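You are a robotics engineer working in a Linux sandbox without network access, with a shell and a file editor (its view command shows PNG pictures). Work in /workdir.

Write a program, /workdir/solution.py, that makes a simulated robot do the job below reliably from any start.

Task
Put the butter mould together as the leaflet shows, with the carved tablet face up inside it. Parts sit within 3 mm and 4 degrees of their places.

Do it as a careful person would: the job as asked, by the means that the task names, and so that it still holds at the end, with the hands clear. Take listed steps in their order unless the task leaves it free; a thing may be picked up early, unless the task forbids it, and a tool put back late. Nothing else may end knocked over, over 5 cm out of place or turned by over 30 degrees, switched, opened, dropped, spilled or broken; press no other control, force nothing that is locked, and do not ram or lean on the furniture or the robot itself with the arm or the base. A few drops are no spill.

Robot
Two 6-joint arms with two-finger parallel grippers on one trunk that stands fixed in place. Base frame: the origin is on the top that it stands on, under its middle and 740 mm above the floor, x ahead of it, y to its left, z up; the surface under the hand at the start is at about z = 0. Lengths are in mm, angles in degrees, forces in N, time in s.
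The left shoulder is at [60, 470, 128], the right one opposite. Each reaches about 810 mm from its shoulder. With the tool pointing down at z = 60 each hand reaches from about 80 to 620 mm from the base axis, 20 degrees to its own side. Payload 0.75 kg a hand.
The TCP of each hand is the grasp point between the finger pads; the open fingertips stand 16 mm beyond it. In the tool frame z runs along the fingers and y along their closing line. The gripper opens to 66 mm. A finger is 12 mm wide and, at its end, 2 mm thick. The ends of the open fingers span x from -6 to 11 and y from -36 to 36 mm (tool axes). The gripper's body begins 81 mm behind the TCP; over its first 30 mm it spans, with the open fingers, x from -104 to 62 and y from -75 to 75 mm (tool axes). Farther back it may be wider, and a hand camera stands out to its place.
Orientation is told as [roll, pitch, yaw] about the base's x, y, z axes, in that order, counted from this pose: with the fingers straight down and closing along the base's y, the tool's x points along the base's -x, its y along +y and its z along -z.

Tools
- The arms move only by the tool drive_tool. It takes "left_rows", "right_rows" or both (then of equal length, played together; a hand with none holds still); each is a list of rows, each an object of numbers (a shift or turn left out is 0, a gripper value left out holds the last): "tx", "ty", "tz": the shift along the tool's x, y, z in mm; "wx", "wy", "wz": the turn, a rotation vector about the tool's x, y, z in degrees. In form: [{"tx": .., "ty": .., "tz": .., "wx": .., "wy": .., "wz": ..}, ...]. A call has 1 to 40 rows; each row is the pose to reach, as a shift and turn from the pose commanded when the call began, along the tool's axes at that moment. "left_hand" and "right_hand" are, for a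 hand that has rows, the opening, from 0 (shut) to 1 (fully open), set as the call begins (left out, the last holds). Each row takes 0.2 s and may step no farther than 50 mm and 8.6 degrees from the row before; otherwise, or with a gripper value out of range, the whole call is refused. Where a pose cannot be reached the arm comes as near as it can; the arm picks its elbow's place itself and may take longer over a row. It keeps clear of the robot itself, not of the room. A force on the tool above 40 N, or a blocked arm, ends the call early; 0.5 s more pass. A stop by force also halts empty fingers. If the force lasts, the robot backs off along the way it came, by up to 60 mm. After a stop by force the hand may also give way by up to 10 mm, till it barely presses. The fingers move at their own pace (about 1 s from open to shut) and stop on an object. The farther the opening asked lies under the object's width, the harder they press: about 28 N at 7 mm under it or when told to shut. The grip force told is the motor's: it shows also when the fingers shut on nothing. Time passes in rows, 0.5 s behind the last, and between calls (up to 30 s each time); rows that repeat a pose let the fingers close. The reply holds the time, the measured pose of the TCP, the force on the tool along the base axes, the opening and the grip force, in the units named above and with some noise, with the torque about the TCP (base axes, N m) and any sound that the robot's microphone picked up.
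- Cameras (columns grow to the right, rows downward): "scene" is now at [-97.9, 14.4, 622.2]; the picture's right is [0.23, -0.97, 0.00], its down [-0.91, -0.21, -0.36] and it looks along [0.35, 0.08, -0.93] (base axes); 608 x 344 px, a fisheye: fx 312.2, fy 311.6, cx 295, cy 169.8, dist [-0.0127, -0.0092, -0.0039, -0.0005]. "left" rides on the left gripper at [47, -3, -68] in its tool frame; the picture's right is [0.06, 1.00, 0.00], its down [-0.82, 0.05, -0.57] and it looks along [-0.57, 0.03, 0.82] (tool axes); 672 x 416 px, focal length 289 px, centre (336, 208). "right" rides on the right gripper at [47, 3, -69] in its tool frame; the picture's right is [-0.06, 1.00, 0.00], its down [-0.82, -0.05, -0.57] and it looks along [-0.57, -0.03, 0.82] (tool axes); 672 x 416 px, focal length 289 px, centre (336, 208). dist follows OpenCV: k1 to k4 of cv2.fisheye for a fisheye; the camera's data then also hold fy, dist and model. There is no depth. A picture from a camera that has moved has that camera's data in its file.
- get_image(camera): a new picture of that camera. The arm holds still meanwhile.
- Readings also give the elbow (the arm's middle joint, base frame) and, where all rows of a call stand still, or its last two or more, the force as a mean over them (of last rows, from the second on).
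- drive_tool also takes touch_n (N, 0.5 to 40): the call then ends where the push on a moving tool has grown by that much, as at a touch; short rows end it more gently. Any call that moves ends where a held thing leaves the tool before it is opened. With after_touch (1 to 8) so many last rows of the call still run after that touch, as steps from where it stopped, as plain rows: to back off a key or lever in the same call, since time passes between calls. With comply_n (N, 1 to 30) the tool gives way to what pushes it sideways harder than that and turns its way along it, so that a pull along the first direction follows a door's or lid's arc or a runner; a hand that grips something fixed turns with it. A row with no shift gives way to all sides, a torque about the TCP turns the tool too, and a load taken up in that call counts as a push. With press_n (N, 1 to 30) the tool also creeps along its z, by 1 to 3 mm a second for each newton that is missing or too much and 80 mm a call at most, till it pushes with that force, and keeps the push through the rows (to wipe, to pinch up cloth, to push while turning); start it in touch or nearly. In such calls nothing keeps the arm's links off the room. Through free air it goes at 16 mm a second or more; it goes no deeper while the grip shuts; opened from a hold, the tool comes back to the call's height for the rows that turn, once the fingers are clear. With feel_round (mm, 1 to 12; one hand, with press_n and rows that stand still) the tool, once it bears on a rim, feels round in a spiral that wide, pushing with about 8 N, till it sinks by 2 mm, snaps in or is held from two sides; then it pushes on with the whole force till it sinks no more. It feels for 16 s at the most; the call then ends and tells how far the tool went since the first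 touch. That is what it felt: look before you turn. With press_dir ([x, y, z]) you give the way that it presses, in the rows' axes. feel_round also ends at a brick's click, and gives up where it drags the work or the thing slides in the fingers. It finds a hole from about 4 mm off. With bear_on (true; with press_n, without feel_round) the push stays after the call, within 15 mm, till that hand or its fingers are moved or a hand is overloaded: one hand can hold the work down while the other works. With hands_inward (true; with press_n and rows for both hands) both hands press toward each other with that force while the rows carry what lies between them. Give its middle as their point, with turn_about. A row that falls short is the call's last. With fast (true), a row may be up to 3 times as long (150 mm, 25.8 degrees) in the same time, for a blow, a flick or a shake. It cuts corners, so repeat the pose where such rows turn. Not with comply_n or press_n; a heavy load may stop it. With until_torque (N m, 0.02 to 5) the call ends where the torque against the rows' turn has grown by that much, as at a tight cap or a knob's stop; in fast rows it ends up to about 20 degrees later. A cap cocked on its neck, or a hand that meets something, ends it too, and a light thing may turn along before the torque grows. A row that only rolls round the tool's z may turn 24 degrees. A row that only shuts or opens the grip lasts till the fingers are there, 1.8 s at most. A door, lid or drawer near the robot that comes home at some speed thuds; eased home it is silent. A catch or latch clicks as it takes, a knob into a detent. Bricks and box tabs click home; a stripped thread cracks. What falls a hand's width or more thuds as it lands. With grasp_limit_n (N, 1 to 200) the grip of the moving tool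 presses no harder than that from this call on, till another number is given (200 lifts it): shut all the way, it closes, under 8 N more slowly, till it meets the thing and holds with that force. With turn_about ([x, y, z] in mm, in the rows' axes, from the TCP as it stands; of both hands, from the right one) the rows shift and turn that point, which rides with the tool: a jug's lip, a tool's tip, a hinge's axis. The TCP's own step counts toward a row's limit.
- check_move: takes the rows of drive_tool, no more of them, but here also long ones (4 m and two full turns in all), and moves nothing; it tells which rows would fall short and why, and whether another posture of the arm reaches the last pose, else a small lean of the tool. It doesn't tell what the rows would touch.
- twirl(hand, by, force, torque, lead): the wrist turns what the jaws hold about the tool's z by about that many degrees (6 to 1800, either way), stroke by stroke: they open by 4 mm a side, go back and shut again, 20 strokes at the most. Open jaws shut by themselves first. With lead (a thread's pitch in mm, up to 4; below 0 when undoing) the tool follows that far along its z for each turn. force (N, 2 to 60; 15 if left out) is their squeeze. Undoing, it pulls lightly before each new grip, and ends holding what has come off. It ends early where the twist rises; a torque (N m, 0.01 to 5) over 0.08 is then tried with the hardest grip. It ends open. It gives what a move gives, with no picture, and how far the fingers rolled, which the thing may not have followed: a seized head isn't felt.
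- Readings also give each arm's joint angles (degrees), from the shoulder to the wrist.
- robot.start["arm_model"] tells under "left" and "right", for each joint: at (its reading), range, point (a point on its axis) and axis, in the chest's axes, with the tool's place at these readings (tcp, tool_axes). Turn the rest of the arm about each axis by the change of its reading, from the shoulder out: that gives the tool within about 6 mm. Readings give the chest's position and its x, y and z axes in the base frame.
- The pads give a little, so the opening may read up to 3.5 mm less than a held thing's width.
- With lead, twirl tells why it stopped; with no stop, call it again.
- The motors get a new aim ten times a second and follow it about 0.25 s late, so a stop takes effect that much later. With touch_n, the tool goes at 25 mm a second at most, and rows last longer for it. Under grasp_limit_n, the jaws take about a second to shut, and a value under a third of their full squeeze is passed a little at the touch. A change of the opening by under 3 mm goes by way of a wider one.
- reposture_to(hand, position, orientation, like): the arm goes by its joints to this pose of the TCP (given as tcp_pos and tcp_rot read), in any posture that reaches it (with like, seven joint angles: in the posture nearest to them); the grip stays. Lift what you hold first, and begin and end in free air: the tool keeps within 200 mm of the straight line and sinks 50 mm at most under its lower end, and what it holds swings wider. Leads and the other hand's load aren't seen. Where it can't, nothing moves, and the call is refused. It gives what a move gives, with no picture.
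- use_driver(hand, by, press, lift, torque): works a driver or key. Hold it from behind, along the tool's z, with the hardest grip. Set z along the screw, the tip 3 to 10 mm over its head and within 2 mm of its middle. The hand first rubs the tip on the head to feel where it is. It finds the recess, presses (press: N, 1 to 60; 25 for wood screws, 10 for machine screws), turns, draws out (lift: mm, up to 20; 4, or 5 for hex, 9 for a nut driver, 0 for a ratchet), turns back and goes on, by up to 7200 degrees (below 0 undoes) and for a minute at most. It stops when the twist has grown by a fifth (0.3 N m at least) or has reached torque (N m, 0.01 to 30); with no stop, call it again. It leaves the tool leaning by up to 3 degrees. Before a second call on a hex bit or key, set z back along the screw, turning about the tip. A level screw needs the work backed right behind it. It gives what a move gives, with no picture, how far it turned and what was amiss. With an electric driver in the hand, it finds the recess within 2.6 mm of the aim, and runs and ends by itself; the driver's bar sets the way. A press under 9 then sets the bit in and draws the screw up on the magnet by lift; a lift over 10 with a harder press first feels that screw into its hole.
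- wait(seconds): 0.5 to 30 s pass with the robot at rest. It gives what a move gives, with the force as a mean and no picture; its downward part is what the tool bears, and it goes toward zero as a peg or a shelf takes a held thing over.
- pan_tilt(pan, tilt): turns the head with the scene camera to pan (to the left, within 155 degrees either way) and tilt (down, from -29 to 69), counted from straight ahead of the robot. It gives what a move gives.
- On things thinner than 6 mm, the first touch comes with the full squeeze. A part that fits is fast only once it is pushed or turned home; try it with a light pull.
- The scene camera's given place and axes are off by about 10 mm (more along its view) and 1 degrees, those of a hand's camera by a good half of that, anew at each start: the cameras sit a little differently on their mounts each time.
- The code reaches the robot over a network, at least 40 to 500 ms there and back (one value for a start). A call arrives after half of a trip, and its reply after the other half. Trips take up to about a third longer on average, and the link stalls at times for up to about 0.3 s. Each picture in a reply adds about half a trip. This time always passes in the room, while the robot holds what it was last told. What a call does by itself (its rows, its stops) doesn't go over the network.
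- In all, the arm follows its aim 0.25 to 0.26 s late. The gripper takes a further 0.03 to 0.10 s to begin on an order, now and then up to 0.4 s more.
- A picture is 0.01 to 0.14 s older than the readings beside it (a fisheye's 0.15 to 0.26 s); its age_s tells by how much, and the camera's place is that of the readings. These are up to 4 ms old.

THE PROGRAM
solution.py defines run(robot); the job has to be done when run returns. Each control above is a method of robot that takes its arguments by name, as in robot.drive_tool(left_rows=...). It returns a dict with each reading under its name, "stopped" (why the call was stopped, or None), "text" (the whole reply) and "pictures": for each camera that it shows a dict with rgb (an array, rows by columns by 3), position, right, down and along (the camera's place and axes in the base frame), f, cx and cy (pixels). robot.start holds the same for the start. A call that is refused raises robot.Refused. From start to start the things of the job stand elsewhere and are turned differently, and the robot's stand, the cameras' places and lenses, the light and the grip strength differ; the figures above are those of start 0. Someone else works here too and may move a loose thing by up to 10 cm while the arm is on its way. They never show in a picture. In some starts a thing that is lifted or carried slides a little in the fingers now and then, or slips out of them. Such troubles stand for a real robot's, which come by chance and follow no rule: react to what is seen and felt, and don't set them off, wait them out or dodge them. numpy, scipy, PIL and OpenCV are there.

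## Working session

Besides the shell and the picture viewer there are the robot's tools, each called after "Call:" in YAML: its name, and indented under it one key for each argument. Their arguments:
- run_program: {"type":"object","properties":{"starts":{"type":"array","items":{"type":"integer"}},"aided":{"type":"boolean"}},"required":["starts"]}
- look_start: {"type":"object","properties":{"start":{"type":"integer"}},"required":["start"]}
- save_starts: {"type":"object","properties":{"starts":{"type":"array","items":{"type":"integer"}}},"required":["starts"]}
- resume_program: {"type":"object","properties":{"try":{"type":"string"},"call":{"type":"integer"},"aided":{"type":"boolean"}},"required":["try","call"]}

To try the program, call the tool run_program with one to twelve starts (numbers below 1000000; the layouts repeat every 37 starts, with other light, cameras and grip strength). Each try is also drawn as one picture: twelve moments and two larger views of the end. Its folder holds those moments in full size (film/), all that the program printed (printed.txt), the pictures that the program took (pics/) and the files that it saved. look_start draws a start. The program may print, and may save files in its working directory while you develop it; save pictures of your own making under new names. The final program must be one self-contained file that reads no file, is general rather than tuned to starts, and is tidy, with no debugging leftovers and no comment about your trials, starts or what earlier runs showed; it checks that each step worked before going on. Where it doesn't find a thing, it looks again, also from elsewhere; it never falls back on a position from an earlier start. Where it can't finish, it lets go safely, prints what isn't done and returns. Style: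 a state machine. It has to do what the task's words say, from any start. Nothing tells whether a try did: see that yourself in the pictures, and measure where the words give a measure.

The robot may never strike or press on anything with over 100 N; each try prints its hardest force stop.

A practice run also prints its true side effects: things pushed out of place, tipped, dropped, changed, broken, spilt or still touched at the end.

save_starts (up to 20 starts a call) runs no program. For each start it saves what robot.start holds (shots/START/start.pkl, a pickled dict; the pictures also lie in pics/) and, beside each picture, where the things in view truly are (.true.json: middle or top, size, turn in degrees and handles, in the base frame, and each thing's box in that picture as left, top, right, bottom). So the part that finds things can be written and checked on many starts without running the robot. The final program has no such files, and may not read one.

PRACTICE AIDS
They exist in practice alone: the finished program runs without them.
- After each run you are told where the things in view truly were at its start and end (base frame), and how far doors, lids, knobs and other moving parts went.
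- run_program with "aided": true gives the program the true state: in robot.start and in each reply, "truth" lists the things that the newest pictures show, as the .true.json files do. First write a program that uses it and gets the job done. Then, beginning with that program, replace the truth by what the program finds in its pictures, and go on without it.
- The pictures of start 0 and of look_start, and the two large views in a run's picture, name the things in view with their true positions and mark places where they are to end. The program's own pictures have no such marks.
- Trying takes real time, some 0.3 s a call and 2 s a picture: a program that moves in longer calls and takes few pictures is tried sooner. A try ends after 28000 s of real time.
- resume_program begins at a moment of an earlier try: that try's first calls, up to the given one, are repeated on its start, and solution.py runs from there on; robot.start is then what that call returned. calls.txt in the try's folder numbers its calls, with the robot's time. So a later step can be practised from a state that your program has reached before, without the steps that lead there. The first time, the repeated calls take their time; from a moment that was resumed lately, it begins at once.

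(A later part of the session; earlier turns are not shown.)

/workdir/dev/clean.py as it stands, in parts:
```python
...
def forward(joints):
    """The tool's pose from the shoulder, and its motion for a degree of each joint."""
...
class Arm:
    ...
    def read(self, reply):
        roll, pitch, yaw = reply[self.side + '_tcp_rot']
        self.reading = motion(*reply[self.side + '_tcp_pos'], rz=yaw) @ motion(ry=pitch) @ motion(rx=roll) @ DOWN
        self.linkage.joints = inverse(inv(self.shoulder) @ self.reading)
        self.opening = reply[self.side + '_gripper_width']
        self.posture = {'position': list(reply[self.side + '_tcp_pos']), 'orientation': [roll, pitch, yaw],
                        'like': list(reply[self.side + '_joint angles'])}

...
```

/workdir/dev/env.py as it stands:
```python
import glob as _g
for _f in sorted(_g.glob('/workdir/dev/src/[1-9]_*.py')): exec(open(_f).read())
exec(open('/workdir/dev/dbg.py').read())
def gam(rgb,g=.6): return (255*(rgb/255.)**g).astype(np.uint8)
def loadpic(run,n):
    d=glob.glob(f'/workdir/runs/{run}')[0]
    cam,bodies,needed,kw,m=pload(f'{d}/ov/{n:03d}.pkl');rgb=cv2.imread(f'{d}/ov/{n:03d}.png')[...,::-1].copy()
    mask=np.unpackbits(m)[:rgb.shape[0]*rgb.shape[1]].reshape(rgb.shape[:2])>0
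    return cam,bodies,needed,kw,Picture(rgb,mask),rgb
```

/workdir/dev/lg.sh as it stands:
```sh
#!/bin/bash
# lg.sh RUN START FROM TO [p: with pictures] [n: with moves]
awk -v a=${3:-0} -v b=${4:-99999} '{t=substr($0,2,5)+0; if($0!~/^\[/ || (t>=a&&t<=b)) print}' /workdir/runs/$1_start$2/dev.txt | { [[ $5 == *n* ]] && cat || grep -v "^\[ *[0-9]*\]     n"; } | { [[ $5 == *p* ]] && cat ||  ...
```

Call:
run_program:
  starts: [196,199,202,205,208,211,214,217,221,224,227,230]
  aided: true

```text
start 196: the program ran to its end; ended at 853 s after 454 calls; force stops 0; side effects: none; picture: runs/046_start196/film.png
truly, at the start (base frame, mm): butter mould base middle [309.0, -63.0, 14.0], turned -131.0 degrees; carved tablet middle [218.0, -399.0, 9.0], turned -141.0 degrees; grooved side middle [63.0, 184.0, 38.0], turned -52.0 degrees; end board middle [323.0, 314.0, 34.0], turned -119.0 degrees; wooden clamp middle [371.0, -296.0, 23.0], turned -25.0 degrees; grooved side middle [107.0, 219.0, 38.0], turned -52.0 degrees; end board middle [276.0, 230.0, 34.0], turned -119.0 degrees; wooden clamp middle [388.0, -465.0, 23.0], turned 121.0 degrees; butter rammer middle [-2.0, -137.0, 32.0], turned 122.0 degrees; end holder middle [299.0, 272.0, 8.0], turned -119.0 degrees; side holder middle [85.0, 201.0, 8.0], turned -52.0 degrees; leaflet middle [576.0, -126.0, 133.0], turned -87.0 degrees
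truly, at the end (base frame, mm): butter mould base middle [213.0, -29.0, 14.0], turned -136.0 degrees; carved tablet middle [213.0, -28.0, 30.0], turned -136.0 degrees; grooved side middle [190.0, -5.0, 51.0], turned -136.0 degrees; end board middle [174.0, -66.0, 55.0], turned 134.0 degrees; wooden clamp middle [160.0, -80.0, 76.0], turned 44.0 degrees; grooved side middle [236.0, -52.0, 51.0], turned 44.0 degrees; end board middle [252.0, 10.0, 55.0], turned 134.0 degrees; wooden clamp middle [266.0, 23.0, 76.0], turned -136.0 degrees; butter rammer middle [213.0, -28.0, 97.0], turned 44.0 degrees; end holder middle [298.0, 273.0, 8.0], turned -120.0 degrees
153s CARRY side the side slipped from the fingers
Held up in state CARRY: the side slipped from the fingers.
161s DROPPED side from 112: [63, 185, 38] tilt 0 z [6, 70] lost 1
399s CARRY end the end slipped from the fingers
Held up in state CARRY: the end slipped from the fingers.
407s DROPPED end from 117: [345, 179, 5] tilt 90 z [0, 10] lost 1
The butter mould is together.
checks 32 cpu 39 real 1234

start 199: the program ran to its end; ended at 271 s after 170 calls; force stops 0; side effects: none; picture: runs/046_start199/film.png
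truly, at the start (base frame, mm): butter mould base middle [375.0, 175.0, 14.0], turned -117.0 degrees; carved tablet middle [163.0, 136.0, 9.0], turned -33.0 degrees; grooved side middle [258.0, 460.0, 38.0], turned -86.0 degrees; end board middle [432.0, 478.0, 34.0], turned -96.0 degrees; wooden clamp middle [239.0, -150.0, 23.0], turned -36.0 degrees; grooved side middle [314.0, 464.0, 38.0], turned -86.0 degrees; end board middle [421.0, 383.0, 34.0], turned -96.0 degrees; wooden clamp middle [213.0, -33.0, 23.0], turned -141.0 degrees; butter rammer middle [355.0, -54.0, 32.0], turned 75.0 degrees; side holder middle [286.0, 462.0, 8.0], turned -86.0 degrees; end holder middle [427.0, 431.0, 8.0], turned -96.0 degrees; leaflet middle [613.0, 225.0, 133.0], turned -88.0 degrees
truly, at the end (base frame, mm): butter mould base middle [356.0, 91.0, 14.0], turned 180.0 degrees; carved tablet middle [183.0, 142.0, 9.0], turned -32.0 degrees; grooved side middle [258.0, 460.0, 38.0], turned -86.0 degrees; end board middle [432.0, 478.0, 34.0], turned -96.0 degrees; wooden clamp middle [239.0, -150.0, 23.0], turned -36.0 degrees; grooved side middle [314.0, 464.0, 38.0], turned -86.0 degrees; end board middle [421.0, 383.0, 34.0], turned -96.0 degrees; wooden clamp middle [213.0, -33.0, 23.0], turned -141.0 degrees; butter rammer middle [355.0, -54.0, 32.0], turned 75.0 degrees; side holder middle [286.0, 462.0, 8.0], turned -86.0 degrees; end holder middle [427.0, 431.0, 8.0], turned -96.0 degrees
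74s CARRY tablet the tablet slipped from the fingers
Held up in state CARRY: the tablet slipped from the fingers.
129s GRASP tablet the fingers did not get round the tablet
Held up in state GRASP: the fingers did not get round the tablet.
156s GRASP tablet the fingers did not get round the tablet
Held up in state GRASP: the fingers did not get round the tablet.
183s GRASP tablet the fingers did not get round the tablet
Held up in state GRASP: the fingers did not get round the tablet.
209s GRASP tablet the fingers did not get round the tablet
Held up in state GRASP: the fingers did not get round the tablet.
236s GRASP tablet the fingers did not get round the tablet
Held up in state GRASP: the fingers did not get round the tablet.
263s GRASP tablet the fingers did not get round the tablet
Held up in state GRASP: the fingers did not get round the tablet.
Not in place: tablet, side, side, end, end, clamp, clamp, rammer (the fingers did not get round the tablet).
checks 0 cpu 13 real 370

start 202: the program ran to its end; ended at 1168 s after 511 calls; force stops 0; side effects: none; picture: runs/046_start202/film.png
truly, at the start (base frame, mm): butter mould base middle [211.0, -60.0, 14.0], turned -67.0 degrees; carved tablet middle [280.0, -412.0, 9.0], turned 96.0 degrees; grooved side middle [162.0, 219.0, 38.0], turned -53.0 degrees; end board middle [381.0, 216.0, 34.0], turned -100.0 degrees; wooden clamp middle [127.0, -242.0, 23.0], turned -113.0 degrees; grooved side middle [207.0, 252.0, 38.0], turned -53.0 degrees; end board middle [364.0, 121.0, 34.0], turned -100.0 degrees; wooden clamp middle [363.0, -271.0, 23.0], turned -102.0 degrees; butter rammer middle [398.0, -62.0, 32.0], turned 63.0 degrees; leaflet middle [573.0, -70.0, 133.0], turned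 -91.0 degrees; end holder middle [373.0, 168.0, 8.0], turned -100.0 degrees; side holder middle [185.0, 236.0, 8.0], turned -53.0 degrees
truly, at the end (base frame, mm): butter mould base middle [214.0, -1.0, 14.0], turned -30.0 degrees; grooved side middle [230.0, 27.0, 51.0], turned 150.0 degrees; end board middle [167.0, 26.0, 55.0], turned -120.0 degrees; wooden clamp middle [149.0, 36.0, 76.0], turned -30.0 degrees; grooved side middle [197.0, -30.0, 51.0], turned -30.0 degrees; end board middle [261.0, -28.0, 55.0], turned 60.0 degrees; wooden clamp middle [277.0, -38.0, 76.0], turned -30.0 degrees; butter rammer middle [215.0, -1.0, 97.0], turned -30.0 degrees; side holder middle [185.0, 237.0, 8.0], turned -53.0 degrees
166s CARRY side the side slipped from the fingers
Held up in state CARRY: the side slipped from the fingers.
176s DROPPED side from 72: [190, 140, 23] tilt 74 z [0, 46] lost 1
603s CARRY end the end slipped from the fingers
Held up in state CARRY: the end slipped from the fingers.
613s DROPPED end from 115: [331, 93, 19] tilt 56 z [-1, 39] lost 1
The butter mould is together.
checks 7 cpu 69 real 1499

start 205: the program ran to its end; ended at 1032 s after 539 calls; force stops 0; side effects: none; picture: runs/046_start205/film.png
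truly, at the start (base frame, mm): butter mould base middle [283.0, 177.0, 14.0], turned 104.0 degrees; carved tablet middle [127.0, 37.0, 9.0], turned 114.0 degrees; grooved side middle [216.0, 420.0, 38.0], turned -88.0 degrees; end board middle [350.0, 509.0, 34.0], turned -94.0 degrees; wooden clamp middle [287.0, -250.0, 23.0], turned 121.0 degrees; grooved side middle [272.0, 422.0, 38.0], turned -88.0 degrees; end board middle [343.0, 413.0, 34.0], turned -94.0 degrees; wooden clamp middle [219.0, -366.0, 23.0], turned 128.0 degrees; butter rammer middle [313.0, -124.0, 32.0], turned 16.0 degrees; side holder middle [244.0, 421.0, 8.0], turned -88.0 degrees; end holder middle [346.0, 461.0, 8.0], turned -94.0 degrees; leaflet middle [532.0, 195.0, 133.0], turned -88.0 degrees
truly, at the end (base frame, mm): butter mould base middle [265.0, 48.0, 14.0], turned 119.0 degrees; grooved side middle [294.0, 64.0, 51.0], turned 119.0 degrees; end board middle [239.0, 95.0, 55.0], turned -151.0 degrees; wooden clamp middle [301.0, -17.0, 76.0], turned 119.0 degrees; grooved side middle [236.0, 31.0, 51.0], turned -61.0 degrees; end board middle [292.0, 0.0, 55.0], turned 29.0 degrees; wooden clamp middle [230.0, 112.0, 76.0], turned -61.0 degrees; butter rammer middle [265.0, 48.0, 97.0], turned -62.0 degrees; end holder middle [342.0, 458.0, 8.0], turned -96.0 degrees; side holder middle [244.0, 421.0, 8.0], turned -88.0 degrees
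141s CARRY side the side slipped from the fingers
Held up in state CARRY: the side slipped from the fingers.
149s DROPPED side from 129: [249, 265, 32] tilt 0 z [0, 64] lost 1
301s CARRY end the end slipped from the fingers
Held up in state CARRY: the end slipped from the fingers.
310s DROPPED end from 72: [375, 403, 16] tilt 114 z [-1, 34] lost 1
The butter mould is together.
checks 24 cpu 72 real 1444

start 208: the program ran to its end; ended at 801 s after 445 calls; force stops 0; side effects: none; picture: runs/046_start208/film.png
truly, at the start (base frame, mm): butter mould base middle [347.0, -96.0, 14.0], turned -3.0 degrees; carved tablet middle [366.0, -444.0, 9.0], turned -118.0 degrees; grooved side middle [239.0, 194.0, 38.0], turned -99.0 degrees; end board middle [421.0, 218.0, 34.0], turned -100.0 degrees; wooden clamp middle [86.0, -203.0, 23.0], turned -173.0 degrees; grooved side middle [294.0, 185.0, 38.0], turned -99.0 degrees; end board middle [403.0, 124.0, 34.0], turned -100.0 degrees; wooden clamp middle [121.0, -333.0, 23.0], turned 31.0 degrees; butter rammer middle [316.0, -242.0, 32.0], turned 167.0 degrees; end holder middle [412.0, 171.0, 8.0], turned -100.0 degrees; side holder middle [267.0, 190.0, 8.0], turned -99.0 degrees; leaflet middle [614.0, -4.0, 133.0], turned -77.0 degrees
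truly, at the end (base frame, mm): butter mould base middle [220.0, -20.0, 14.0], turned -14.0 degrees; carved tablet middle [221.0, -19.0, 30.0], turned -14.0 degrees; grooved side middle [228.0, 13.0, 51.0], turned 166.0 degrees; end board middle [167.0, -7.0, 55.0], turned 76.0 degrees; wooden clamp middle [148.0, -2.0, 76.0], turned 166.0 degrees; grooved side middle [212.0, -52.0, 51.0], turned -14.0 degrees; end board middle [273.0, -33.0, 55.0], turned -104.0 degrees; wooden clamp middle [291.0, -38.0, 76.0], turned 166.0 degrees; butter rammer middle [221.0, -19.0, 97.0], turned 166.0 degrees
142s CARRY side the side slipped from the fingers
Held up in state CARRY: the side slipped from the fingers.
151s DROPPED side from 110: [279, 79, 28] tilt 84 z [12, 44] lost 1
419s CARRY end the end slipped from the fingers
Held up in state CARRY: the end slipped from the fingers.
428s DROPPED end from 115: [421, 219, 34] tilt 0 z [6, 62] lost 1
The butter mould is together.
checks 39 cpu 39 real 1214

start 211: the program ran to its end; ended at 1192 s after 601 calls; force stops 0; side effects: bm holder0 tipped; bm holder0 on the floor; picture: runs/046_start211/film.png
truly, at the start (base frame, mm): butter mould base middle [156.0, -1.0, 14.0], turned 78.0 degrees; carved tablet middle [291.0, -188.0, 9.0], turned 23.0 degrees; grooved side middle [165.0, 289.0, 38.0], turned -91.0 degrees; end board middle [294.0, 386.0, 34.0], turned -92.0 degrees; wooden clamp middle [421.0, -264.0, 23.0], turned 25.0 degrees; grooved side middle [221.0, 288.0, 38.0], turned -91.0 degrees; end board middle [290.0, 290.0, 34.0], turned -92.0 degrees; wooden clamp middle [291.0, -368.0, 23.0], turned -30.0 degrees; butter rammer middle [377.0, -12.0, 32.0], turned 145.0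 degrees; end holder middle [292.0, 338.0, 8.0], turned -92.0 degrees; side holder middle [193.0, 289.0, 8.0], turned -91.0 degrees; leaflet middle [620.0, 6.0, 133.0], turned -97.0 degrees
truly, at the end (base frame, mm): butter mould base middle [157.0, -2.0, 14.0], turned 78.0 degrees; grooved side middle [124.0, 5.0, 51.0], turned -102.0 degrees; wooden clamp middle [141.0, -75.0, 76.0], turned 77.0 degrees; grooved side middle [189.0, -9.0, 51.0], turned 78.0 degrees; end board middle [168.0, 51.0, 55.0], turned 168.0 degrees; wooden clamp middle [172.0, 70.0, 76.0], turned 78.0 degrees; butter rammer middle [157.0, -4.0, 97.0], turned 78.0 degrees; end holder middle [294.0, 339.0, 8.0], turned -91.0 degrees
96s CARRY side the side slipped from the fingers
Held up in state CARRY: the side slipped from the fingers.
106s DROPPED side from 72: [183, 183, 37] tilt 71 z [11, 62] lost 1
365s lift out side
412s lift out side
427s AIM side the side is not where it was seen
Held up in state AIM: the side is not where it was seen.
537s CARRY end the end slipped from the fingers
Held up in state CARRY: the end slipped from the fingers.
548s DROPPED end from 72: [294, 385, 34] tilt 0 z [6, 62] lost 2
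718s TAKE_OVER end the end is not where it was seen
Held up in state TAKE_OVER: the end is not where it was seen.
The butter mould is together.
checks 7 cpu 64 real 1749

start 214: the program ran to its end; ended at 789 s after 422 calls; force stops 0; side effects: none; picture: runs/046_start214/film.png
truly, at the start (base frame, mm): butter mould base middle [184.0, 22.0, 14.0], turned -57.0 degrees; carved tablet middle [205.0, -247.0, 9.0], turned -163.0 degrees; grooved side middle [182.0, 280.0, 38.0], turned -87.0 degrees; end board middle [320.0, 362.0, 34.0], turned -78.0 degrees; wooden clamp middle [330.0, -378.0, 23.0], turned 38.0 degrees; grooved side middle [238.0, 284.0, 38.0], turned -87.0 degrees; end board middle [339.0, 268.0, 34.0], turned -78.0 degrees; wooden clamp middle [113.0, -155.0, 23.0], turned -69.0 degrees; butter rammer middle [354.0, -203.0, 32.0], turned -50.0 degrees; leaflet middle [564.0, 54.0, 133.0], turned -82.0 degrees; end holder middle [329.0, 315.0, 8.0], turned -78.0 degrees; side holder middle [210.0, 282.0, 8.0], turned -87.0 degrees
truly, at the end (base frame, mm): butter mould base middle [184.0, 22.0, 14.0], turned -58.0 degrees; carved tablet middle [184.0, 21.0, 30.0], turned -58.0 degrees; grooved side middle [212.0, 39.0, 51.0], turned 122.0 degrees; end board middle [213.0, -24.0, 55.0], turned 32.0 degrees; wooden clamp middle [145.0, 84.0, 76.0], turned 122.0 degrees; grooved side middle [156.0, 4.0, 51.0], turned -58.0 degrees; end board middle [156.0, 68.0, 55.0], turned -148.0 degrees; wooden clamp middle [224.0, -41.0, 76.0], turned -58.0 degrees; butter rammer middle [184.0, 23.0, 97.0], turned 122.0 degrees; end holder middle [328.0, 315.0, 8.0], turned -78.0 degrees; side holder middle [210.0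, 283.0, 8.0], turned -86.0 degrees
104s CARRY side the side slipped from the fingers
Held up in state CARRY: the side slipped from the fingers.
113s DROPPED side from 70: [178, 234, 48] tilt 0 z [16, 80] lost 1
326s CARRY end the end slipped from the fingers
Held up in state CARRY: the end slipped from the fingers.
335s DROPPED end from 116: [305, 331, 21] tilt 90 z [16, 26] lost 1
455s OFFER end the end is not where it was seen
Held up in state OFFER: the end is not where it was seen.
The butter mould is together.
checks 17 cpu 32 real 1152

start 217: the program ran to its end; ended at 981 s after 489 calls; force stops 0; side effects: none; picture: runs/046_start217/film.png
truly, at the start (base frame, mm): butter mould base middle [365.0, 12.0, 14.0], turned -52.0 degrees; carved tablet middle [158.0, -53.0, 9.0], turned -59.0 degrees; grooved side middle [154.0, 268.0, 38.0], turned -82.0 degrees; end board middle [367.0, 322.0, 34.0], turned -57.0 degrees; wooden clamp middle [434.0, -278.0, 23.0], turned 38.0 degrees; grooved side middle [209.0, 276.0, 38.0], turned -82.0 degrees; end board middle [419.0, 242.0, 34.0], turned -57.0 degrees; wooden clamp middle [312.0, -339.0, 23.0], turned -5.0 degrees; butter rammer middle [212.0, -229.0, 32.0], turned 160.0 degrees; end holder middle [393.0, 282.0, 8.0], turned -57.0 degrees; side holder middle [181.0, 272.0, 8.0], turned -82.0 degrees; leaflet middle [630.0, 36.0, 133.0], turned -89.0 degrees
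truly, at the end (base frame, mm): butter mould base middle [269.0, 15.0, 14.0], turned -60.0 degrees; carved tablet middle [269.0, 15.0, 30.0], turned -60.0 degrees; grooved side middle [298.0, 31.0, 51.0], turned 120.0 degrees; end board middle [296.0, -33.0, 55.0], turned 30.0 degrees; wooden clamp middle [306.0, -49.0, 76.0], turned 120.0 degrees; grooved side middle [241.0, -2.0, 51.0], turned -60.0 degrees; end board middle [242.0, 62.0, 55.0], turned -150.0 degrees; wooden clamp middle [233.0, 79.0, 76.0], turned 120.0 degrees; butter rammer middle [268.0, 16.0, 97.0], turned -60.0 degrees; end holder middle [393.0, 282.0, 8.0], turned -57.0 degrees; side holder middle [181.0, 272.0, 8.0], turned -82.0 degrees
141s CARRY side the side slipped from the fingers
Held up in state CARRY: the side slipped from the fingers.
150s DROPPED side from 73: [122, 149, 17] tilt 103 z [0, 34] lost 1
410s CARRY end the end slipped from the fingers
Held up in state CARRY: the end slipped from the fingers.
419s DROPPED end from 116: [361, 260, 16] tilt 72 z [-1, 32] lost 1
545s OFFER end the end is not where it was seen
Held up in state OFFER: the end is not where it was seen.
552s CHOOSE end the end is not where it was seen
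Held up in state CHOOSE: the end is not where it was seen.
The butter mould is together.
checks 11 cpu 53 real 1456

start 221: the program ran to its end; ended at 1650 s after 790 calls; force stops 0; side effects: none; picture: runs/046_start221/film.png
truly, at the start (base frame, mm): butter mould base middle [184.0, -162.0, 14.0], turned -67.0 degrees; carved tablet middle [186.0, -650.0, 9.0], turned -154.0 degrees; grooved side middle [156.0, 154.0, 38.0], turned -117.0 degrees; end board middle [339.0, 141.0, 34.0], turned -54.0 degrees; wooden clamp middle [469.0, -521.0, 23.0], turned 19.0 degrees; grooved side middle [206.0, 129.0, 38.0], turned -117.0 degrees; end board middle [396.0, 64.0, 34.0], turned -54.0 degrees; wooden clamp middle [183.0, -382.0, 23.0], turned -169.0 degrees; butter rammer middle [324.0, -389.0, 32.0], turned 102.0 degrees; end holder middle [368.0, 103.0, 8.0], turned -54.0 degrees; side holder middle [181.0, 141.0, 8.0], turned -117.0 degrees
truly, at the end (base frame, mm): butter mould base middle [251.0, -49.0, 14.0], turned -136.0 degrees; grooved side middle [228.0, -25.0, 51.0], turned -136.0 degrees; end board middle [290.0, -11.0, 55.0], turned -46.0 degrees; wooden clamp middle [198.0, -100.0, 76.0], turned 44.0 degrees; grooved side middle [274.0, -73.0, 51.0], turned 44.0 degrees; end board middle [212.0, -86.0, 55.0], turned -46.0 degrees; wooden clamp middle [305.0, 2.0, 76.0], turned 44.0 degrees; butter rammer middle [251.0, -47.0, 97.0], turned -136.0 degrees
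164s CARRY side the side slipped from the fingers
Held up in state CARRY: the side slipped from the fingers.
173s DROPPED side from 68: [251, 75, 26] tilt 52 z [-1, 53] lost 1
485s GRASP side the fingers did not get round the side
Held up in state GRASP: the fingers did not get round the side.
536s GRASP side the fingers did not get round the side
Held up in state GRASP: the fingers did not get round the side.
581s GRASP side the fingers did not get round the side
Held up in state GRASP: the fingers did not get round the side.
647s GRASP side the fingers did not get round the side
Held up in state GRASP: the fingers did not get round the side.
929s CARRY end the end slipped from the fingers
Held up in state CARRY: the end slipped from the fingers.
938s DROPPED end from 110: [355, 52, 14] tilt 101 z [0, 29] lost 1
1193s CHECK end the side does not sit right
Held up in state CHECK: the side does not sit right.
The butter mould is together.
checks 52 cpu 180 real 2187

start 224: the program ran to its end; ended at 914 s after 480 calls; force stops 0; side effects: none; picture: runs/046_start224/film.png
truly, at the start (base frame, mm): butter mould base middle [294.0, 122.0, 14.0], turned 110.0 degrees; carved tablet middle [208.0, -69.0, 9.0], turned -32.0 degrees; grooved side middle [233.0, 386.0, 38.0], turned -77.0 degrees; end board middle [439.0, 357.0, 34.0], turned -95.0 degrees; wooden clamp middle [106.0, -180.0, 23.0], turned 161.0 degrees; grooved side middle [288.0, 399.0, 38.0], turned -77.0 degrees; end board middle [431.0, 261.0, 34.0], turned -95.0 degrees; wooden clamp middle [231.0, -239.0, 23.0], turned 14.0 degrees; butter rammer middle [401.0, -56.0, 32.0], turned -3.0 degrees; side holder middle [261.0, 392.0, 8.0], turned -77.0 degrees; end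 holder middle [435.0, 309.0, 8.0], turned -95.0 degrees; leaflet middle [616.0, 196.0, 133.0], turned -82.0 degrees
truly, at the end (base frame, mm): butter mould base middle [226.0, 49.0, 14.0], turned 151.0 degrees; carved tablet middle [226.0, 49.0, 30.0], turned -29.0 degrees; grooved side middle [242.0, 78.0, 51.0], turned 151.0 degrees; end board middle [273.0, 22.0, 55.0], turned -119.0 degrees; wooden clamp middle [290.0, 13.0, 76.0], turned 151.0 degrees; grooved side middle [210.0, 20.0, 51.0], turned -29.0 degrees; end board middle [178.0, 75.0, 55.0], turned 61.0 degrees; wooden clamp middle [161.0, 85.0, 76.0], turned -29.0 degrees; butter rammer middle [225.0, 50.0, 97.0], turned -29.0 degrees; side holder middle [259.0, 392.0, 8.0], turned -77.0 degrees; end holder middle [435.0, 310.0, 8.0], turned -94.0 degrees
162s CARRY side the side slipped from the fingers
Held up in state CARRY: the side slipped from the fingers.
170s DROPPED side from 110: [292, 244, 17] tilt 97 z [0, 33] lost 1
450s CARRY end the end slipped from the fingers
Held up in state CARRY: the end slipped from the fingers.
459s DROPPED end from 115: [423, 296, 51] tilt 66 z [12, 91] lost 1
The butter mould is together.
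checks 13 cpu 44 real 1312

start 227: the program ran to its end; ended at 850 s after 458 calls; force stops 0; side effects: none; picture: runs/046_start227/film.png
truly, at the start (base frame, mm): butter mould base middle [214.0, 5.0, 14.0], turned -146.0 degrees; carved tablet middle [332.0, -366.0, 9.0], turned 57.0 degrees; grooved side middle [150.0, 254.0, 38.0], turned -79.0 degrees; end board middle [320.0, 300.0, 34.0], turned -74.0 degrees; wooden clamp middle [219.0, -348.0, 23.0], turned -60.0 degrees; grooved side middle [205.0, 265.0, 38.0], turned -79.0 degrees; end board middle [346.0, 207.0, 34.0], turned -74.0 degrees; wooden clamp middle [285.0, -478.0, 23.0], turned -109.0 degrees; butter rammer middle [403.0, -213.0, 32.0], turned -71.0 degrees; end holder middle [333.0, 253.0, 8.0], turned -74.0 degrees; leaflet middle [558.0, 140.0, 133.0], turned -99.0 degrees; side holder middle [178.0, 260.0, 8.0], turned -79.0 degrees
truly, at the end (base frame, mm): butter mould base middle [214.0, 2.0, 14.0], turned -146.0 degrees; carved tablet middle [214.0, 2.0, 30.0], turned 34.0 degrees; grooved side middle [195.0, 29.0, 51.0], turned -146.0 degrees; end board middle [258.0, 31.0, 55.0], turned -56.0 degrees; wooden clamp middle [152.0, -40.0, 76.0], turned 34.0 degrees; grooved side middle [232.0, -26.0, 51.0], turned 34.0 degrees; end board middle [168.0, -29.0, 55.0], turned -56.0 degrees; wooden clamp middle [275.0, 43.0, 76.0], turned -146.0 degrees; butter rammer middle [214.0, 2.0, 97.0], turned -147.0 degrees; end holder middle [333.0, 255.0, 8.0], turned -74.0 degrees; side holder middle [177.0, 261.0, 8.0], turned -79.0 degrees
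105s CARRY side the side slipped from the fingers
Held up in state CARRY: the side slipped from the fingers.
115s DROPPED side from 112: [150, 255, 38] tilt 0 z [6, 70] lost 1
330s lift out side
397s CARRY end the end slipped from the fingers
Held up in state CARRY: the end slipped from the fingers.
406s DROPPED end from 72: [314, 199, 16] tilt 117 z [-1, 34] lost 1
622s CHECK end the side does not sit right
Held up in state CHECK: the side does not sit right.
The butter mould is together.
checks 26 cpu 38 real 1192

start 230: the program ran to its end; ended at 937 s after 476 calls; force stops 0; side effects: none; picture: runs/046_start230/film.png
truly, at the start (base frame, mm): butter mould base middle [160.0, -140.0, 14.0], turned -113.0 degrees; carved tablet middle [162.0, 82.0, 9.0], turned -105.0 degrees; grooved side middle [266.0, 308.0, 38.0], turned -88.0 degrees; end board middle [460.0, 246.0, 34.0], turned -93.0 degrees; wooden clamp middle [412.0, -57.0, 23.0], turned 151.0 degrees; grooved side middle [322.0, 309.0, 38.0], turned -88.0 degrees; end board middle [455.0, 150.0, 34.0], turned -93.0 degrees; wooden clamp middle [258.0, -539.0, 23.0], turned -14.0 degrees; butter rammer middle [383.0, -426.0, 32.0], turned 74.0 degrees; end holder middle [457.0, 198.0, 8.0], turned -93.0 degrees; side holder middle [294.0, 309.0, 8.0], turned -88.0 degrees; leaflet middle [632.0, -12.0, 133.0], turned -86.0 degrees
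truly, at the end (base frame, mm): butter mould base middle [248.0, -22.0, 14.0], turned -135.0 degrees; carved tablet middle [248.0, -22.0, 30.0], turned -135.0 degrees; grooved side middle [271.0, -46.0, 51.0], turned 45.0 degrees; end board middle [287.0, 16.0, 55.0], turned -45.0 degrees; wooden clamp middle [301.0, 30.0, 76.0], turned -135.0 degrees; grooved side middle [225.0, 1.0, 51.0], turned -135.0 degrees; end board middle [210.0, -61.0, 55.0], turned -45.0 degrees; wooden clamp middle [196.0, -75.0, 76.0], turned 45.0 degrees; butter rammer middle [249.0, -22.0, 97.0], turned 44.0 degrees; side holder middle [295.0, 309.0, 8.0], turned -88.0 degrees
35s GRASP base the base is not where it was seen
Held up in state GRASP: the base is not where it was seen.
176s CARRY side the side slipped from the fingers
Held up in state CARRY: the side slipped from the fingers.
186s DROPPED side from 73: [255, 196, 47] tilt 10 z [0, 95] lost 1
304s CARRY side the side slipped from the fingers
Held up in state CARRY: the side slipped from the fingers.
557s CARRY end the end slipped from the fingers
Held up in state CARRY: the end slipped from the fingers.
567s DROPPED end from 51: [460, 246, 34] tilt 0 z [6, 62] lost 1
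The butter mould is together.
checks 27 cpu 44 real 1323
```

```bash
cd /workdir; W=210 dev/lg.sh 046 199 55 160 p | head -50; echo; W=200 dev/lg.sh 046 211 90 440 | grep -v "touch\|in hand\|ENTER" | head -60
```

```text
[ 58] pic 8 call 43 (0.1s) base:424/0.89 sh:34/0.82 ramm:135/0.86 *tabl:135/0.97 clam:114/0.95 clam:38/0.96 [ 1.3 -2.8 1.7 -0.1 -0. -0. ]
[ 58] plan left tablet cost 0.6 grasp [-9. 0. 24. 0. 0. 0.] at [162. 130. 0.] seat [ 0. 0. 21. 0. 0. 0.]
[ 58] GRASP call 43 left tablet w 66.0
[ 64] pic 9 call 46 (0.1s) base:342/0.86 ramm:24/1.00 *tabl:273/0.89 clam:32/0.64 [ 0.6 -0.1 -0.5 0. -0.2 -0.1]
[ 70] TAKE left tablet miss [ 0.8 -0.5 0.1 -0.2 -0.1 0.1] w 49.0 F [-1. -0. 2.]
[ 72] CARRY call 50 left tablet w 49.0
[ 74] STOPPED stopped in row 9 (left hand): the held thing left the tool; the commanded pose is now the measured one
[ 74] RECOVER call 51 left tablet w 0.0 Trouble('the tablet slipped from the fingers')
[ 74] RETREAT call 51 left tablet w 0.0
[ 79] SURVEY call 54
[ 83] HEAD 10 call 56 (0.0s) base:373/0.99 sh:188/0.79 eh:114/0.91 ramm:108/0.82 clam:99/0.82 clam:99/0.97 side:114/0.83 side:112/0.75 end:41/0.78 end:39/0.78
[ 83] SEARCH call 56
[ 88] pic 11 call 59 (0.1s) base:519/0.96 eh:88/0.93 ramm:131/0.88 clam:15/0.79
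[ 91] pic 12 call 61 (0.1s) base:483/0.96 sh:29/0.97 eh:69/0.92 ramm:129/0.84 clam:21/0.89
[ 93] pic 13 call 63 (0.1s) base:492/0.98 eh:30/0.79 ramm:133/0.84
[ 93] LOCATE 38057 (array([201., 126., 11.]), array([ 0.03, -0.01, 1. ])) 0.8s
[ 97] pic 14 call 66 (0.1s) base:427/0.94 sh:100/0.92 eh:69/0.96 ramm:119/0.84 clam:79/0.86 clam:51/0.95 side:16/0.81
[ 100] pic 15 call 68 (0.1s) base:385/0.90 sh:144/0.96 eh:49/0.93 ramm:114/0.85 clam:96/0.86 clam:84/0.89 side:18/0.89
[ 102] pic 16 call 70 (0.0s) base:378/0.91 sh:57/0.93 eh:37/0.90 ramm:118/0.80 clam:101/0.87 clam:71/0.94
[ 102] LOCATE 27100 (array([181., 137., 12.]), array([ 0. , 0.03, -1. ])) 0.7s
[ 102] PLACE tablet True merits [0.98 0.99] centre [181. 137. 9.] up [0. 0. 1.] (0, 0) true ([183.0, 142.0, 9.0], 0)
[ 102] pic 17 call 71 (0.1s) base:376/0.92 sh:52/1.00 eh:37/0.88 ramm:117/0.86 *tabl:152/0.99 clam:101/0.87 clam:71/0.94 [ 0.5 0.3 -0.3 0. 0.1 -0.4]
[ 107] CHOOSE call 72
[ 107] plan left tablet cost 0.7 grasp [-9. 0. 24. 0. 0. 0.] at [182. 136. 0.] seat [ 0. 0. 21. 0. 0. 0.]
[ 107] INSPECT call 72 left tablet w 65.4
[ 111] pic 18 call 74 (0.1s) base:417/0.89 sh:41/0.91 ramm:128/0.87 *tabl:129/0.98 clam:73/0.84 clam:21/0.89 [ 0.2 -0.4 0.5 -0.1 -0.1 -0. ]
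[ 111] PLACE tablet True merits [0.99 0.99] centre [182. 136. 9.] up [0. 0. 1.] (0, 0) true ([183.0, 142.0, 9.0], 0)
[ 111] pic 19 call 75 (0.0s) base:417/0.88 sh:41/0.91 ramm:128/0.90 *tabl:128/0.98 clam:73/0.85 clam:21/0.89 [ 0.1 -0.1 0.2 -0. -0.1 -0. ]
[ 113] pic 20 call 77 (0.0s) base:425/0.87 sh:41/0.91 ramm:132/0.85 *tabl:132/0.98 clam:62/0.84 clam:20/0.89 [-0.1 -0.1 0.1 -0. -0. -0. ]
[ 113] plan left tablet cost 0.7 grasp [-9. 0. 24. 0. 0. 0.] at [182. 136. 0.] seat [ 0. 0. 21. 0. 0. 0.]
[ 113] GRASP call 77 left tablet w 65.4
[ 118] pic 21 call 80 (0.1s) base:483/0.89 ramm:137/0.89 *tabl:258/0.95 [ 0.5 0. -0.1 -0.1 -0.1 0. ]
[ 122] pic 22 call 82 (0.1s) base:476/0.90 ramm:138/0.86 *tabl:264/0.90 [-0. 0.2 -0.1 0. -0. 0. ]
[ 125] pic 23 call 84 (0.0s) base:460/0.90 ramm:126/0.89 *tabl:269/0.83 [ 0. -0.2 -0.1 0. 0. 0. ]
[ 129] RECOVER call 85 left tablet w 65.4 Trouble('the fingers did not get round the tablet')
[ 129] RETREAT call 85 left tablet w 65.4
[ 133] SURVEY call 88
[ 137] HEAD 24 call 90 (0.1s) base:373/0.99 sh:188/0.77 eh:114/0.89 ramm:121/0.84 tabl:101/0.96 clam:99/0.82 clam:99/0.97 side:115/0.83 side:113/0.73 end:40/0.80 end:39/0.81
[ 137] CHOOSE call 90
[ 137] plan left tablet cost 0.7 grasp [-9. 0. 24. 0. 0. 0.] at [183. 136. 0.] seat [ 0. 0. 21. 0. 0. 0.]
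[ 137] INSPECT call 90 left tablet w 65.4
[ 141] pic 25 call 92 (0.0s) base:429/0.88 sh:38/0.79 ramm:133/0.86 *tabl:133/0.99 clam:49/0.73 clam:17/0.87 [-0.1 -0.1 0.4 0. -0. -0.1]
[ 141] PLACE tablet True merits [0.98 0.99] centre [183. 136. 9.] up [0. 0. 1.] (0, 0) true ([183.0, 142.0, 9.0], 0)
[ 141] pic 26 call 93 (0.0s) base:429/0.88 sh:38/0.85 ramm:133/0.89 *tabl:133/0.98 clam:49/0.76 clam:17/0.87 [-0. 0.1 0.2 0. 0. 0. ]
[ 143] pic 27 call 95 (0.0s) base:429/0.88 sh:39/0.86 ramm:133/0.85 *tabl:133/0.98 clam:52/0.81 clam:17/0.87 [ 0. -0. 0. 0. 0. 0.1]
[ 143] plan left tablet cost 0.7 grasp [ 9. -0. 24. 0. -0. 180.] at [183. 136. 0.] seat [ 0. 0. 21. 0. 0. 180.]
[ 143] GRASP call 95 left tablet w 65.4
[ 148] pic 28 call 98 (0.1s) base:456/0.90 ramm:127/0.88 *tabl:267/0.85 [-0.2 0.1 -0.1 -0.1 0.1 -0. ]
[ 152] pic 29 call 100 (0.0s) base:476/0.88 ramm:133/0.89 *tabl:266/0.92 [ 0.1 -0.1 -0. 0. 0. 0. ]
[ 156] RECOVER call 101 left tablet w 65.4 Trouble('the fingers did not get round the tablet')

[ 90] CARRY call 63 left side w 13.3
[ 96] DROP side 6 13 [148. 190. 72.]
[ 96] RECOVER call 68 left side w 0.2 Trouble('the side slipped from the fingers')
[ 96] RETREAT call 68 left side w 0.2
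[ 101] SURVEY call 71
[ 106] DROPPED side from 72: [183.0, 183.0, 37.0] tilt 71 z [11.0, 62.0] lost 1
[ 106] SEARCH call 73
[ 116] LOCATE 60869 (array([177., 187., 37.]), array([ 0.1 , -0.93, 0.35])) 0.8s
[ 116] PLACE side True merits [0.87 0.66 0.47 0.58] centre [177. 187. 37.] up [ 0.1 -0.93 0.35] (-90, 0) true ([183.0, 183.0, 37.0], 71)
[ 123] CHOOSE call 82
[ 123] plan left side cost 3.0 grasp [ 28. -12. 32. 90. 0. 0.] at [148. 186. 27.] seat [ 300. -77. 152. 0. 69. -166.]
[ 123] INSPECT call 82 left side w 65.9
[ 133] PLACE side True merits [0.95 0.71 0.57 0.61] centre [178. 187. 36.] up [ 0.1 -0.95 0.31] (-90, 0) true ([183.0, 183.0, 37.0], 71)
[ 133] plan left side cost 3.0 grasp [ 28. -12. 32. 90. 0. 0.] at [148. 186. 27.] seat [ 300. -77. 152. 0. 69. -166.]
[ 133] GRASP call 85 left side w 65.9
[ 154] TAKE left side miss [-2.4 7. -1.4 -0.4 -0.5 0.5] w 64.1 F [-2. 4. 1.]
[ 156] OFFER call 93 left side w 64.1
[ 162] TAKE_OVER call 96 left side w 64.1
[ 181] TAKE right side miss [ 1.9 -3.2 -1.5 0.3 0.6 -0.5] w 13.7 F [-0. -2. -1.]
[ 195] CARRY call 111 right side w 13.7
[ 207] SET_DOWN call 114 right side w 13.3
[ 211] RELEASE call 116 right side w 13.3
[ 216] CHECK call 119 right side w 40.2
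[ 217] SURVEY call 121
[ 222] CHOOSE call 123
[ 222] plan right side cost 1.5 grasp [ 19. -0. 52. 0. -0. 180.] at [260. -38. 0.] seat [ 0. 33. 19. 0. 0. 180.]
[ 222] INSPECT call 123 right side w 65.7
[ 226] plan right side cost 1.5 grasp [ 19. -0. 52. 0. -0. 180.] at [260. -38. 0.] seat [ 0. 33. 19. 0. 0. 180.]
[ 226] GRASP call 125 right side w 65.7
[ 238] TAKE right side miss [-0.8 0.3 -0.7 -0. 0. -0.1] w 13.4 F [0. 0. 5.]
[ 239] CARRY call 132 right side w 13.4
[ 242] AIM call 134 right side w 13.4
[ 251] AIMED side (1, 1) [-2.4 0.8 27. ] tilt 6 err [-0.6 -0. -0.5]
[ 265] SEAT call 144 right side w 13.4
[ 269] RESULT side RELEASE looks 2 true [-0.2 0.2 0. ] tilt 0 err [-0.5 -0.5 -0.4] [-0.8 -0.1 -0.4 0.2 0.2 -0. ] hand [ 0.4 0. 0.7 0.2 -0.6 -0. ]
[ 269] RELEASE call 147 right side w 13.4
[ 275] CHECK call 150 right side w 40.5
[ 276] SEATED side [-0.5 -0. -0.2 0.5 0.1 0. ] true [-0.2 0.2 0. ] tilt 0 err [-0.2 -0.6 -0.2] others [0.9]
[ 276] SURVEY call 152
[ 281] CHOOSE call 154
[ 281] plan left side cost 8.0 grasp [ 20. -0. 53. 25. -0. 178.] at [213. 293. 6.] seat [ 0. -33. 19. 0. 0. 0.]
[ 281] INSPECT call 155 left side w 65.9
[ 289] plan left side cost 8.1 grasp [ 20. -0. 53. 25. -0. 178.] at [213. 293. 7.] seat [ 0. -33. 19. 0. 0. 0.]
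[ 289] GRASP call 157 left side w 65.9
[ 304] TAKE left side miss [ 1.1 -1.1 -1. 0.6 0.4 -0.1] w 13.3 F [-1. -0. 6.]
[ 306] CARRY call 166 left side w 13.3
[ 316] AIM call 169 left side w 13.3
[ 338] AIMED side (1, 1) [-3.3 0.6 28. ] tilt 7 err [-0.4 0.7 -0.1]
[ 353] SEAT call 188 left side w 13.3
[ 365] RESULT side LIFT_OUT looks 2 true [-0.1 -4.9 25. ] tilt 1 err [1.2 1.6 0.3] [ 1.5 -2.8 25.3 0.9 -0.7 0.4] hand [-1.3 -0.2 -2.6 2. 4.6 -0.8]
[ 365] LIFT_OUT call 192 left side w 13.3
[ 368] CARRY call 194 left side w 13.3
[ 370] AIM call 196 left side w 13.3
[ 386] AIMED side (-1, 1) [ 1.2 -1.5 26. ] tilt 8 err [1.7 1.7 0.7]
[ 401] SEAT call 210 left side w 13.7
[ 412] RESULT side LIFT_OUT looks 2 true [-3.1 -5.5 24. ] tilt 2 err [-9.3 3.5 0.2] [-12.5 -1.9 24.2 0.1 0.3 0.6] hand [-1.6 -0.2 -2.7 1.9 3.6 -0.7]
[ 412] LIFT_OUT call 214 left side w 13.7
[ 416] CARRY call 216 left side w 13.7
[ 417] AIM call 218 left side w 13.7
[ 427] RECOVER call 224 left side w 13.7 Missing('the side is not where it was seen')
```

View /workdir/runs/046_start211/film.png

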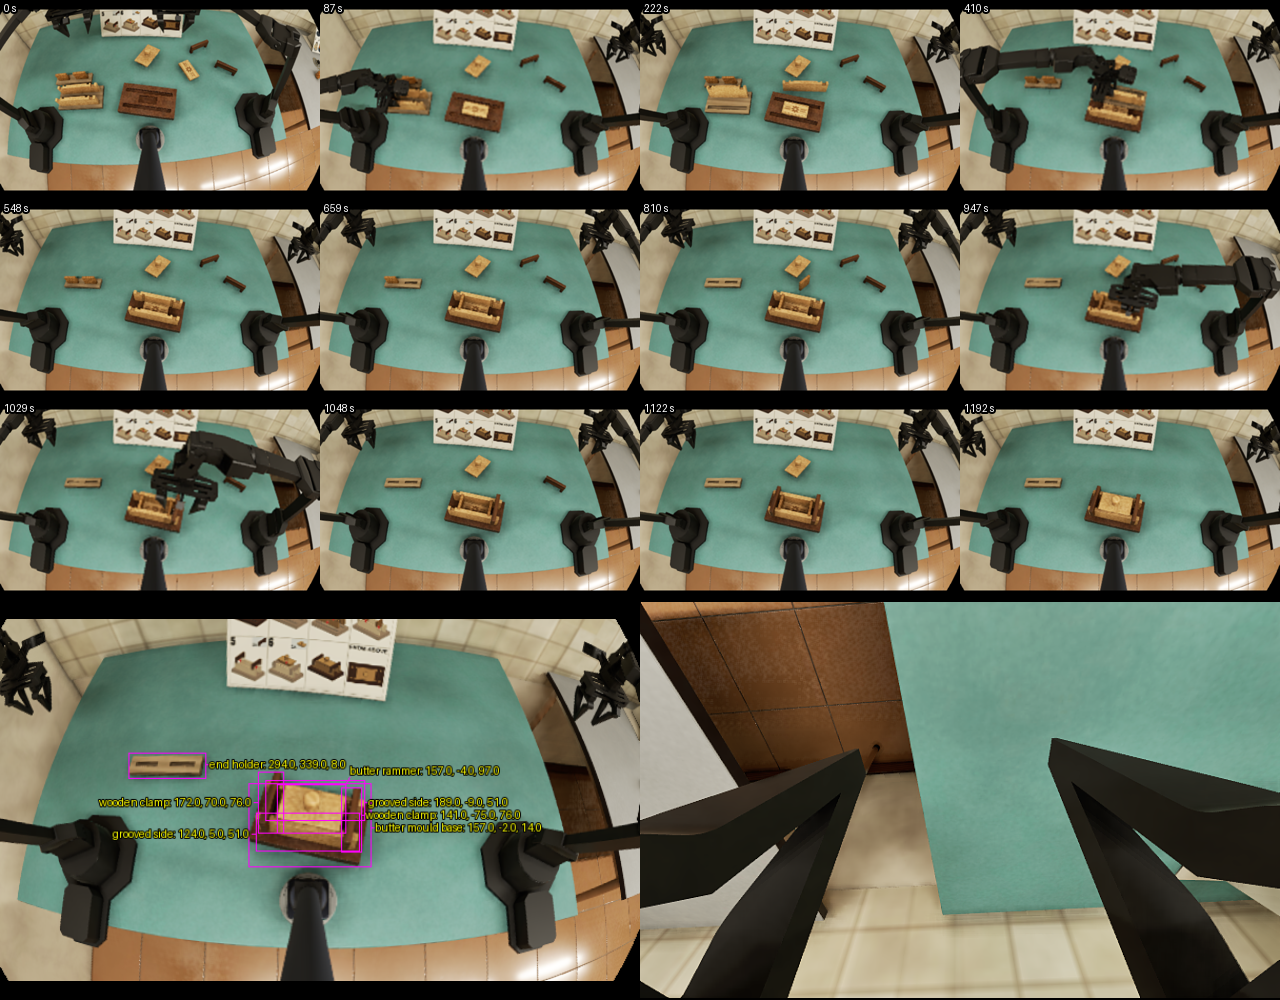

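```bash
cd /workdir; W=200 dev/lg.sh 046 211 281 330 p | grep " pic " | cut -c1-150; cat > /tmp/t.py <<'E'
exec(open('/workdir/dev/env.py').read())
R=pickle.load(open('/workdir/runs/046_start199/rec.pkl','rb'))
for r in R:
    if 58<r['clock']<75 or 113<r['clock']<131 or 143<r['clock']<158:
        f=lambda q:forward(q)[0][:3,3]
        print(round(r['clock']),r['state'],len(r['cmd']),'aim',f(r['aim']).round(1),'got-aim',(f(r['q'])-f(r['aim'])).round(1),'cmd-aim',(f(r['cmd'][-1])-f(r['aim'])).round(1),'F',r['force'].round(),'dq',(r['aim']-r['q']).round(1),'bias',r['bias'].round(1))
E
python3 /tmp/t.py
```

```text
[ 289] pic 39 call 157 (0.2s) sh:358/0.79 eh:243/0.96 *side:254/0.73 end:44/0.83 end:51/0.76 [-0.5 -0.1 -0.2 -0.9 0.1 0.3]
[ 295] pic 40 call 160 (0.1s) sh:349/0.73 eh:159/0.92 *side:275/0.87 end:81/0.70 end:25/0.83 [-0.2 -1.4 0.2 -0.1 0. -0.2]
[ 298] pic 41 call 162 (0.1s) sh:308/0.68 eh:199/0.98 *side:197/0.88 end:91/0.72 end:13/0.76 [-0.1 0.1 0.4 -0. 0. 0. ]
[ 316] pic 42 call 169 (0.4s) *side:183/0.61 ramm:87/0.79 tabl:48/0.19 side:114/0.95 [ 1.4 -0. 1.7 -0.1 -1. -0.3] [-0.3 -0.8 0.3 -0.1 -0.1 0. ]
[ 320] pic 43 call 171 (0.5s) *side:362/0.70 ramm:79/0.85 tabl:60/1.00 side:103/0.95 [ 1.2 1.1 -0.6 1.1 -1.7 0.1] [ 0.5 -3.3 0.1 -0. -0.2 0.2]
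[ 326] pic 44 call 175 (0.4s) *side:366/0.68 *base:39/1.00 ramm:73/0.86 tabl:93/0.98 side:94/0.88 [ 0.6 -0. -0.4 -0. -0.9 -0. ] [ 0.6 0.6 0.3 -0. -0.1
58 inspect 15 aim [  58.4 -306.8    5.8] got-aim [-3.2 -1.3  3.3] cmd-aim [-2.5 -0.7  1. ] F [ 0. -1.  2.] dq [ 0.4  0.1  0.5  0.3 -0.5  0.3] bias [-0.  -0.  -0.1 -0.   0.3  0.2]
60 grasp 5 aim [  94.9 -333.7  -63.3] got-aim [ 1.3 -2.1  1.4] cmd-aim [ 1.9 -0.   1.3] F [ 0. -2.  3.] dq [-0.  -0.   0.3 -0.2  0.1 -0.5] bias [-0.  -0.  -0.1 -0.   0.3  0.2]
64 grasp 14 aim [  94.6 -333.9  -83.3] got-aim [-0.6 -0.7  0.9] cmd-aim [-0.2 -0.6  1.3] F [-1. -0.  1.] dq [ 0.   0.1  0.1  0.2 -0.  -0.1] bias [-0.  -0.  -0.1 -0.   0.3  0.2]
68 grasp 14 aim [  94.5 -334.3 -103.3] got-aim [-1.   0.  -0.1] cmd-aim [ 0.1 -0.3  0.8] F [-0.  0.  1.] dq [ 0.3 -0.   0.  -0.2 -0.1  0.3] bias [-0.   0.  -0.1  0.1  0.3  0.1]
69 grasp 2 aim [  94.5 -334.3 -103.3] got-aim [-1.   0.3 -0.4] cmd-aim [ 0.1 -0.3  0.8] F [-0. -0.  2.] dq [ 0.2  0.  -0.1 -0.1  0.1  0.1] bias [-0.   0.  -0.1  0.1  0.3  0.1]
70 grasp 1 aim [  94.5 -334.3 -103.3] got-aim [-1.   0.4 -0.4] cmd-aim [ 0.1 -0.3  0.8] F [-1. -0.  2.] dq [ 0.2  0.  -0.1 -0.1  0.1  0.1] bias [-0.   0.  -0.1  0.1  0.3  0.1]
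72 grasp 6 aim [  93.9 -333.7  -78.6] got-aim [-0.3  1.7 -1. ] cmd-aim [ 1.5 -5.  14.1] F [-1. -0. -4.] dq [ 0.  -0.5  0.4 -0.  -1.1 -0.2] bias [-0.   0.  -0.1  0.1  0.3  0.1]
74 carry 11 aim [ 217.1 -362.5  -50.8] got-aim [0. 0. 0.] cmd-aim [ 71.1 -21.6  13.2] F [ 2. -4. -0.] dq [0. 0. 0. 0. 0. 0.] bias [-0.   0.  -0.1  0.1  0.3  0.1]
114 grasp 5 aim [ 114.8 -327.7  -63.1] got-aim [-2.3 -2.1 14. ] cmd-aim [ 0.3 -0.1  0.7] F [-0. -1.  2.] dq [ 0.7  2.5 -0.3 -0.4  0.2  0. ] bias [-0.   0.  -0.1  0.1  0.3  0.1]
118 grasp 14 aim [ 114.5 -327.9  -83.2] got-aim [-0.5 -1.5 14.4] cmd-aim [ 0.2 -0.2  0.8] F [-0. -0.  1.] dq [ 0.6  2.8 -0.6 -1.   0.3  0.5] bias [-0.   0.  -0.1  0.1  0.3  0.1]
122 grasp 14 aim [ 115.  -328.1  -83.4] got-aim [ 0.6 -2.6 13. ] cmd-aim [ 2.1 -3.7  2.8] F [0. 2. 0.] dq [ 0.1  1.9  0.4 -0.1 -0.7 -0.2] bias [ 0.4  0.6 -0.4 -0.5  0.5  0.4]
125 grasp 14 aim [ 115.  -327.9  -83.5] got-aim [ 0.8 -1.2  7.6] cmd-aim [ 0.9  0.2 -4.8] F [0. 0. 1.] dq [ 0.   1.6 -0.5 -0.2  0.7  0.1] bias [ 0.4  1.  -0.2 -0.6  0.1  0.3]
129 grasp 14 aim [ 114.6 -328.3 -103.2] got-aim [ 1.5 -2.6  8.5] cmd-aim [ 0.9 -0.2 -3.6] F [ 0. -0.  1.] dq [-0.   1.5 -0.2 -0.2  0.4  0.2] bias [ 0.4  1.  -0.5 -0.7  0.5  0.3]
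130 retreat 2 aim [ 114.6 -328.3 -103.2] got-aim [ 1.4 -2.4  8.4] cmd-aim [ 0.9 -0.2 -3.6] F [-0. -1.  2.] dq [-0.   1.5 -0.2 -0.2  0.4  0.2] bias [ 0.4  1.  -0.5 -0.7  0.5  0.3]
131 retreat 1 aim [ 114.6 -328.3 -103.2] got-aim [ 1.4 -2.4  8.3] cmd-aim [ 0.9 -0.2 -3.6] F [-0.  0.  1.] dq [-0.   1.5 -0.2 -0.1  0.4  0.1] bias [ 0.4  1.  -0.5 -0.7  0.5  0.3]
143 inspect 3 aim [  78.  -303.6    7.7] got-aim [-0.2 -0.5 10.1] cmd-aim [ 0.3 -1.4 -3.1] F [-0. -0.  2.] dq [ 0.1  1.6  0.3 -0.  -0.2 -0.2] bias [ 0.4  1.  -0.5 -0.7  0.5  0.3]
145 grasp 5 aim [ 115.1 -327.8  -63.1] got-aim [-0.4 -0.9  8.7] cmd-aim [ 1.  -0.5 -3.5] F [ 0. -2.  2.] dq [-0.   1.8 -0.5  0.3  0.6 -0.2] bias [ 0.4  1.  -0.5 -0.7  0.5  0.3]
148 grasp 14 aim [ 114.8 -328.   -83.2] got-aim [ 0.4 -1.7  8.2] cmd-aim [ 0.8 -0.4 -3.6] F [ 1. -1.  2.] dq [-0.   1.5 -0.3  0.1  0.3 -0.2] bias [ 0.4  1.  -0.5 -0.7  0.5  0.3]
152 grasp 14 aim [ 114.9 -328.3  -83.5] got-aim [ 1.1 -2.4 11.5] cmd-aim [ 2.1 -3.7  1.4] F [-0.  0. -0.] dq [-0.   1.6  0.5 -0.1 -0.7  0.2] bias [ 0.4  1.  -0.6 -0.6  0.7  0.2]
156 grasp 14 aim [ 114.5 -328.4 -103.1] got-aim [ 0.3 -2.4  7.7] cmd-aim [ 0.7 -0.1 -4.1] F [-0.  1.  0.] dq [ 0.1  1.5 -0.3 -0.1  0.5  0.3] bias [ 0.4  1.  -0.3 -0.7  0.3  0.3]
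157 retreat 2 aim [ 114.5 -328.4 -103.1] got-aim [ 0.3 -2.3  7.6] cmd-aim [ 0.7 -0.1 -4.1] F [0. 1. 0.] dq [ 0.1  1.5 -0.3 -0.1  0.6  0.3] bias [ 0.4  1.  -0.3 -0.7  0.3  0.3]
158 retreat 1 aim [ 114.5 -328.4 -103.1] got-aim [ 0.3 -2.2  7.5] cmd-aim [ 0.7 -0.1 -4.1] F [0. 1. 1.] dq [ 0.1  1.5 -0.4 -0.1  0.6  0.3] bias [ 0.4  1.  -0.3 -0.7  0.3  0.3]
```

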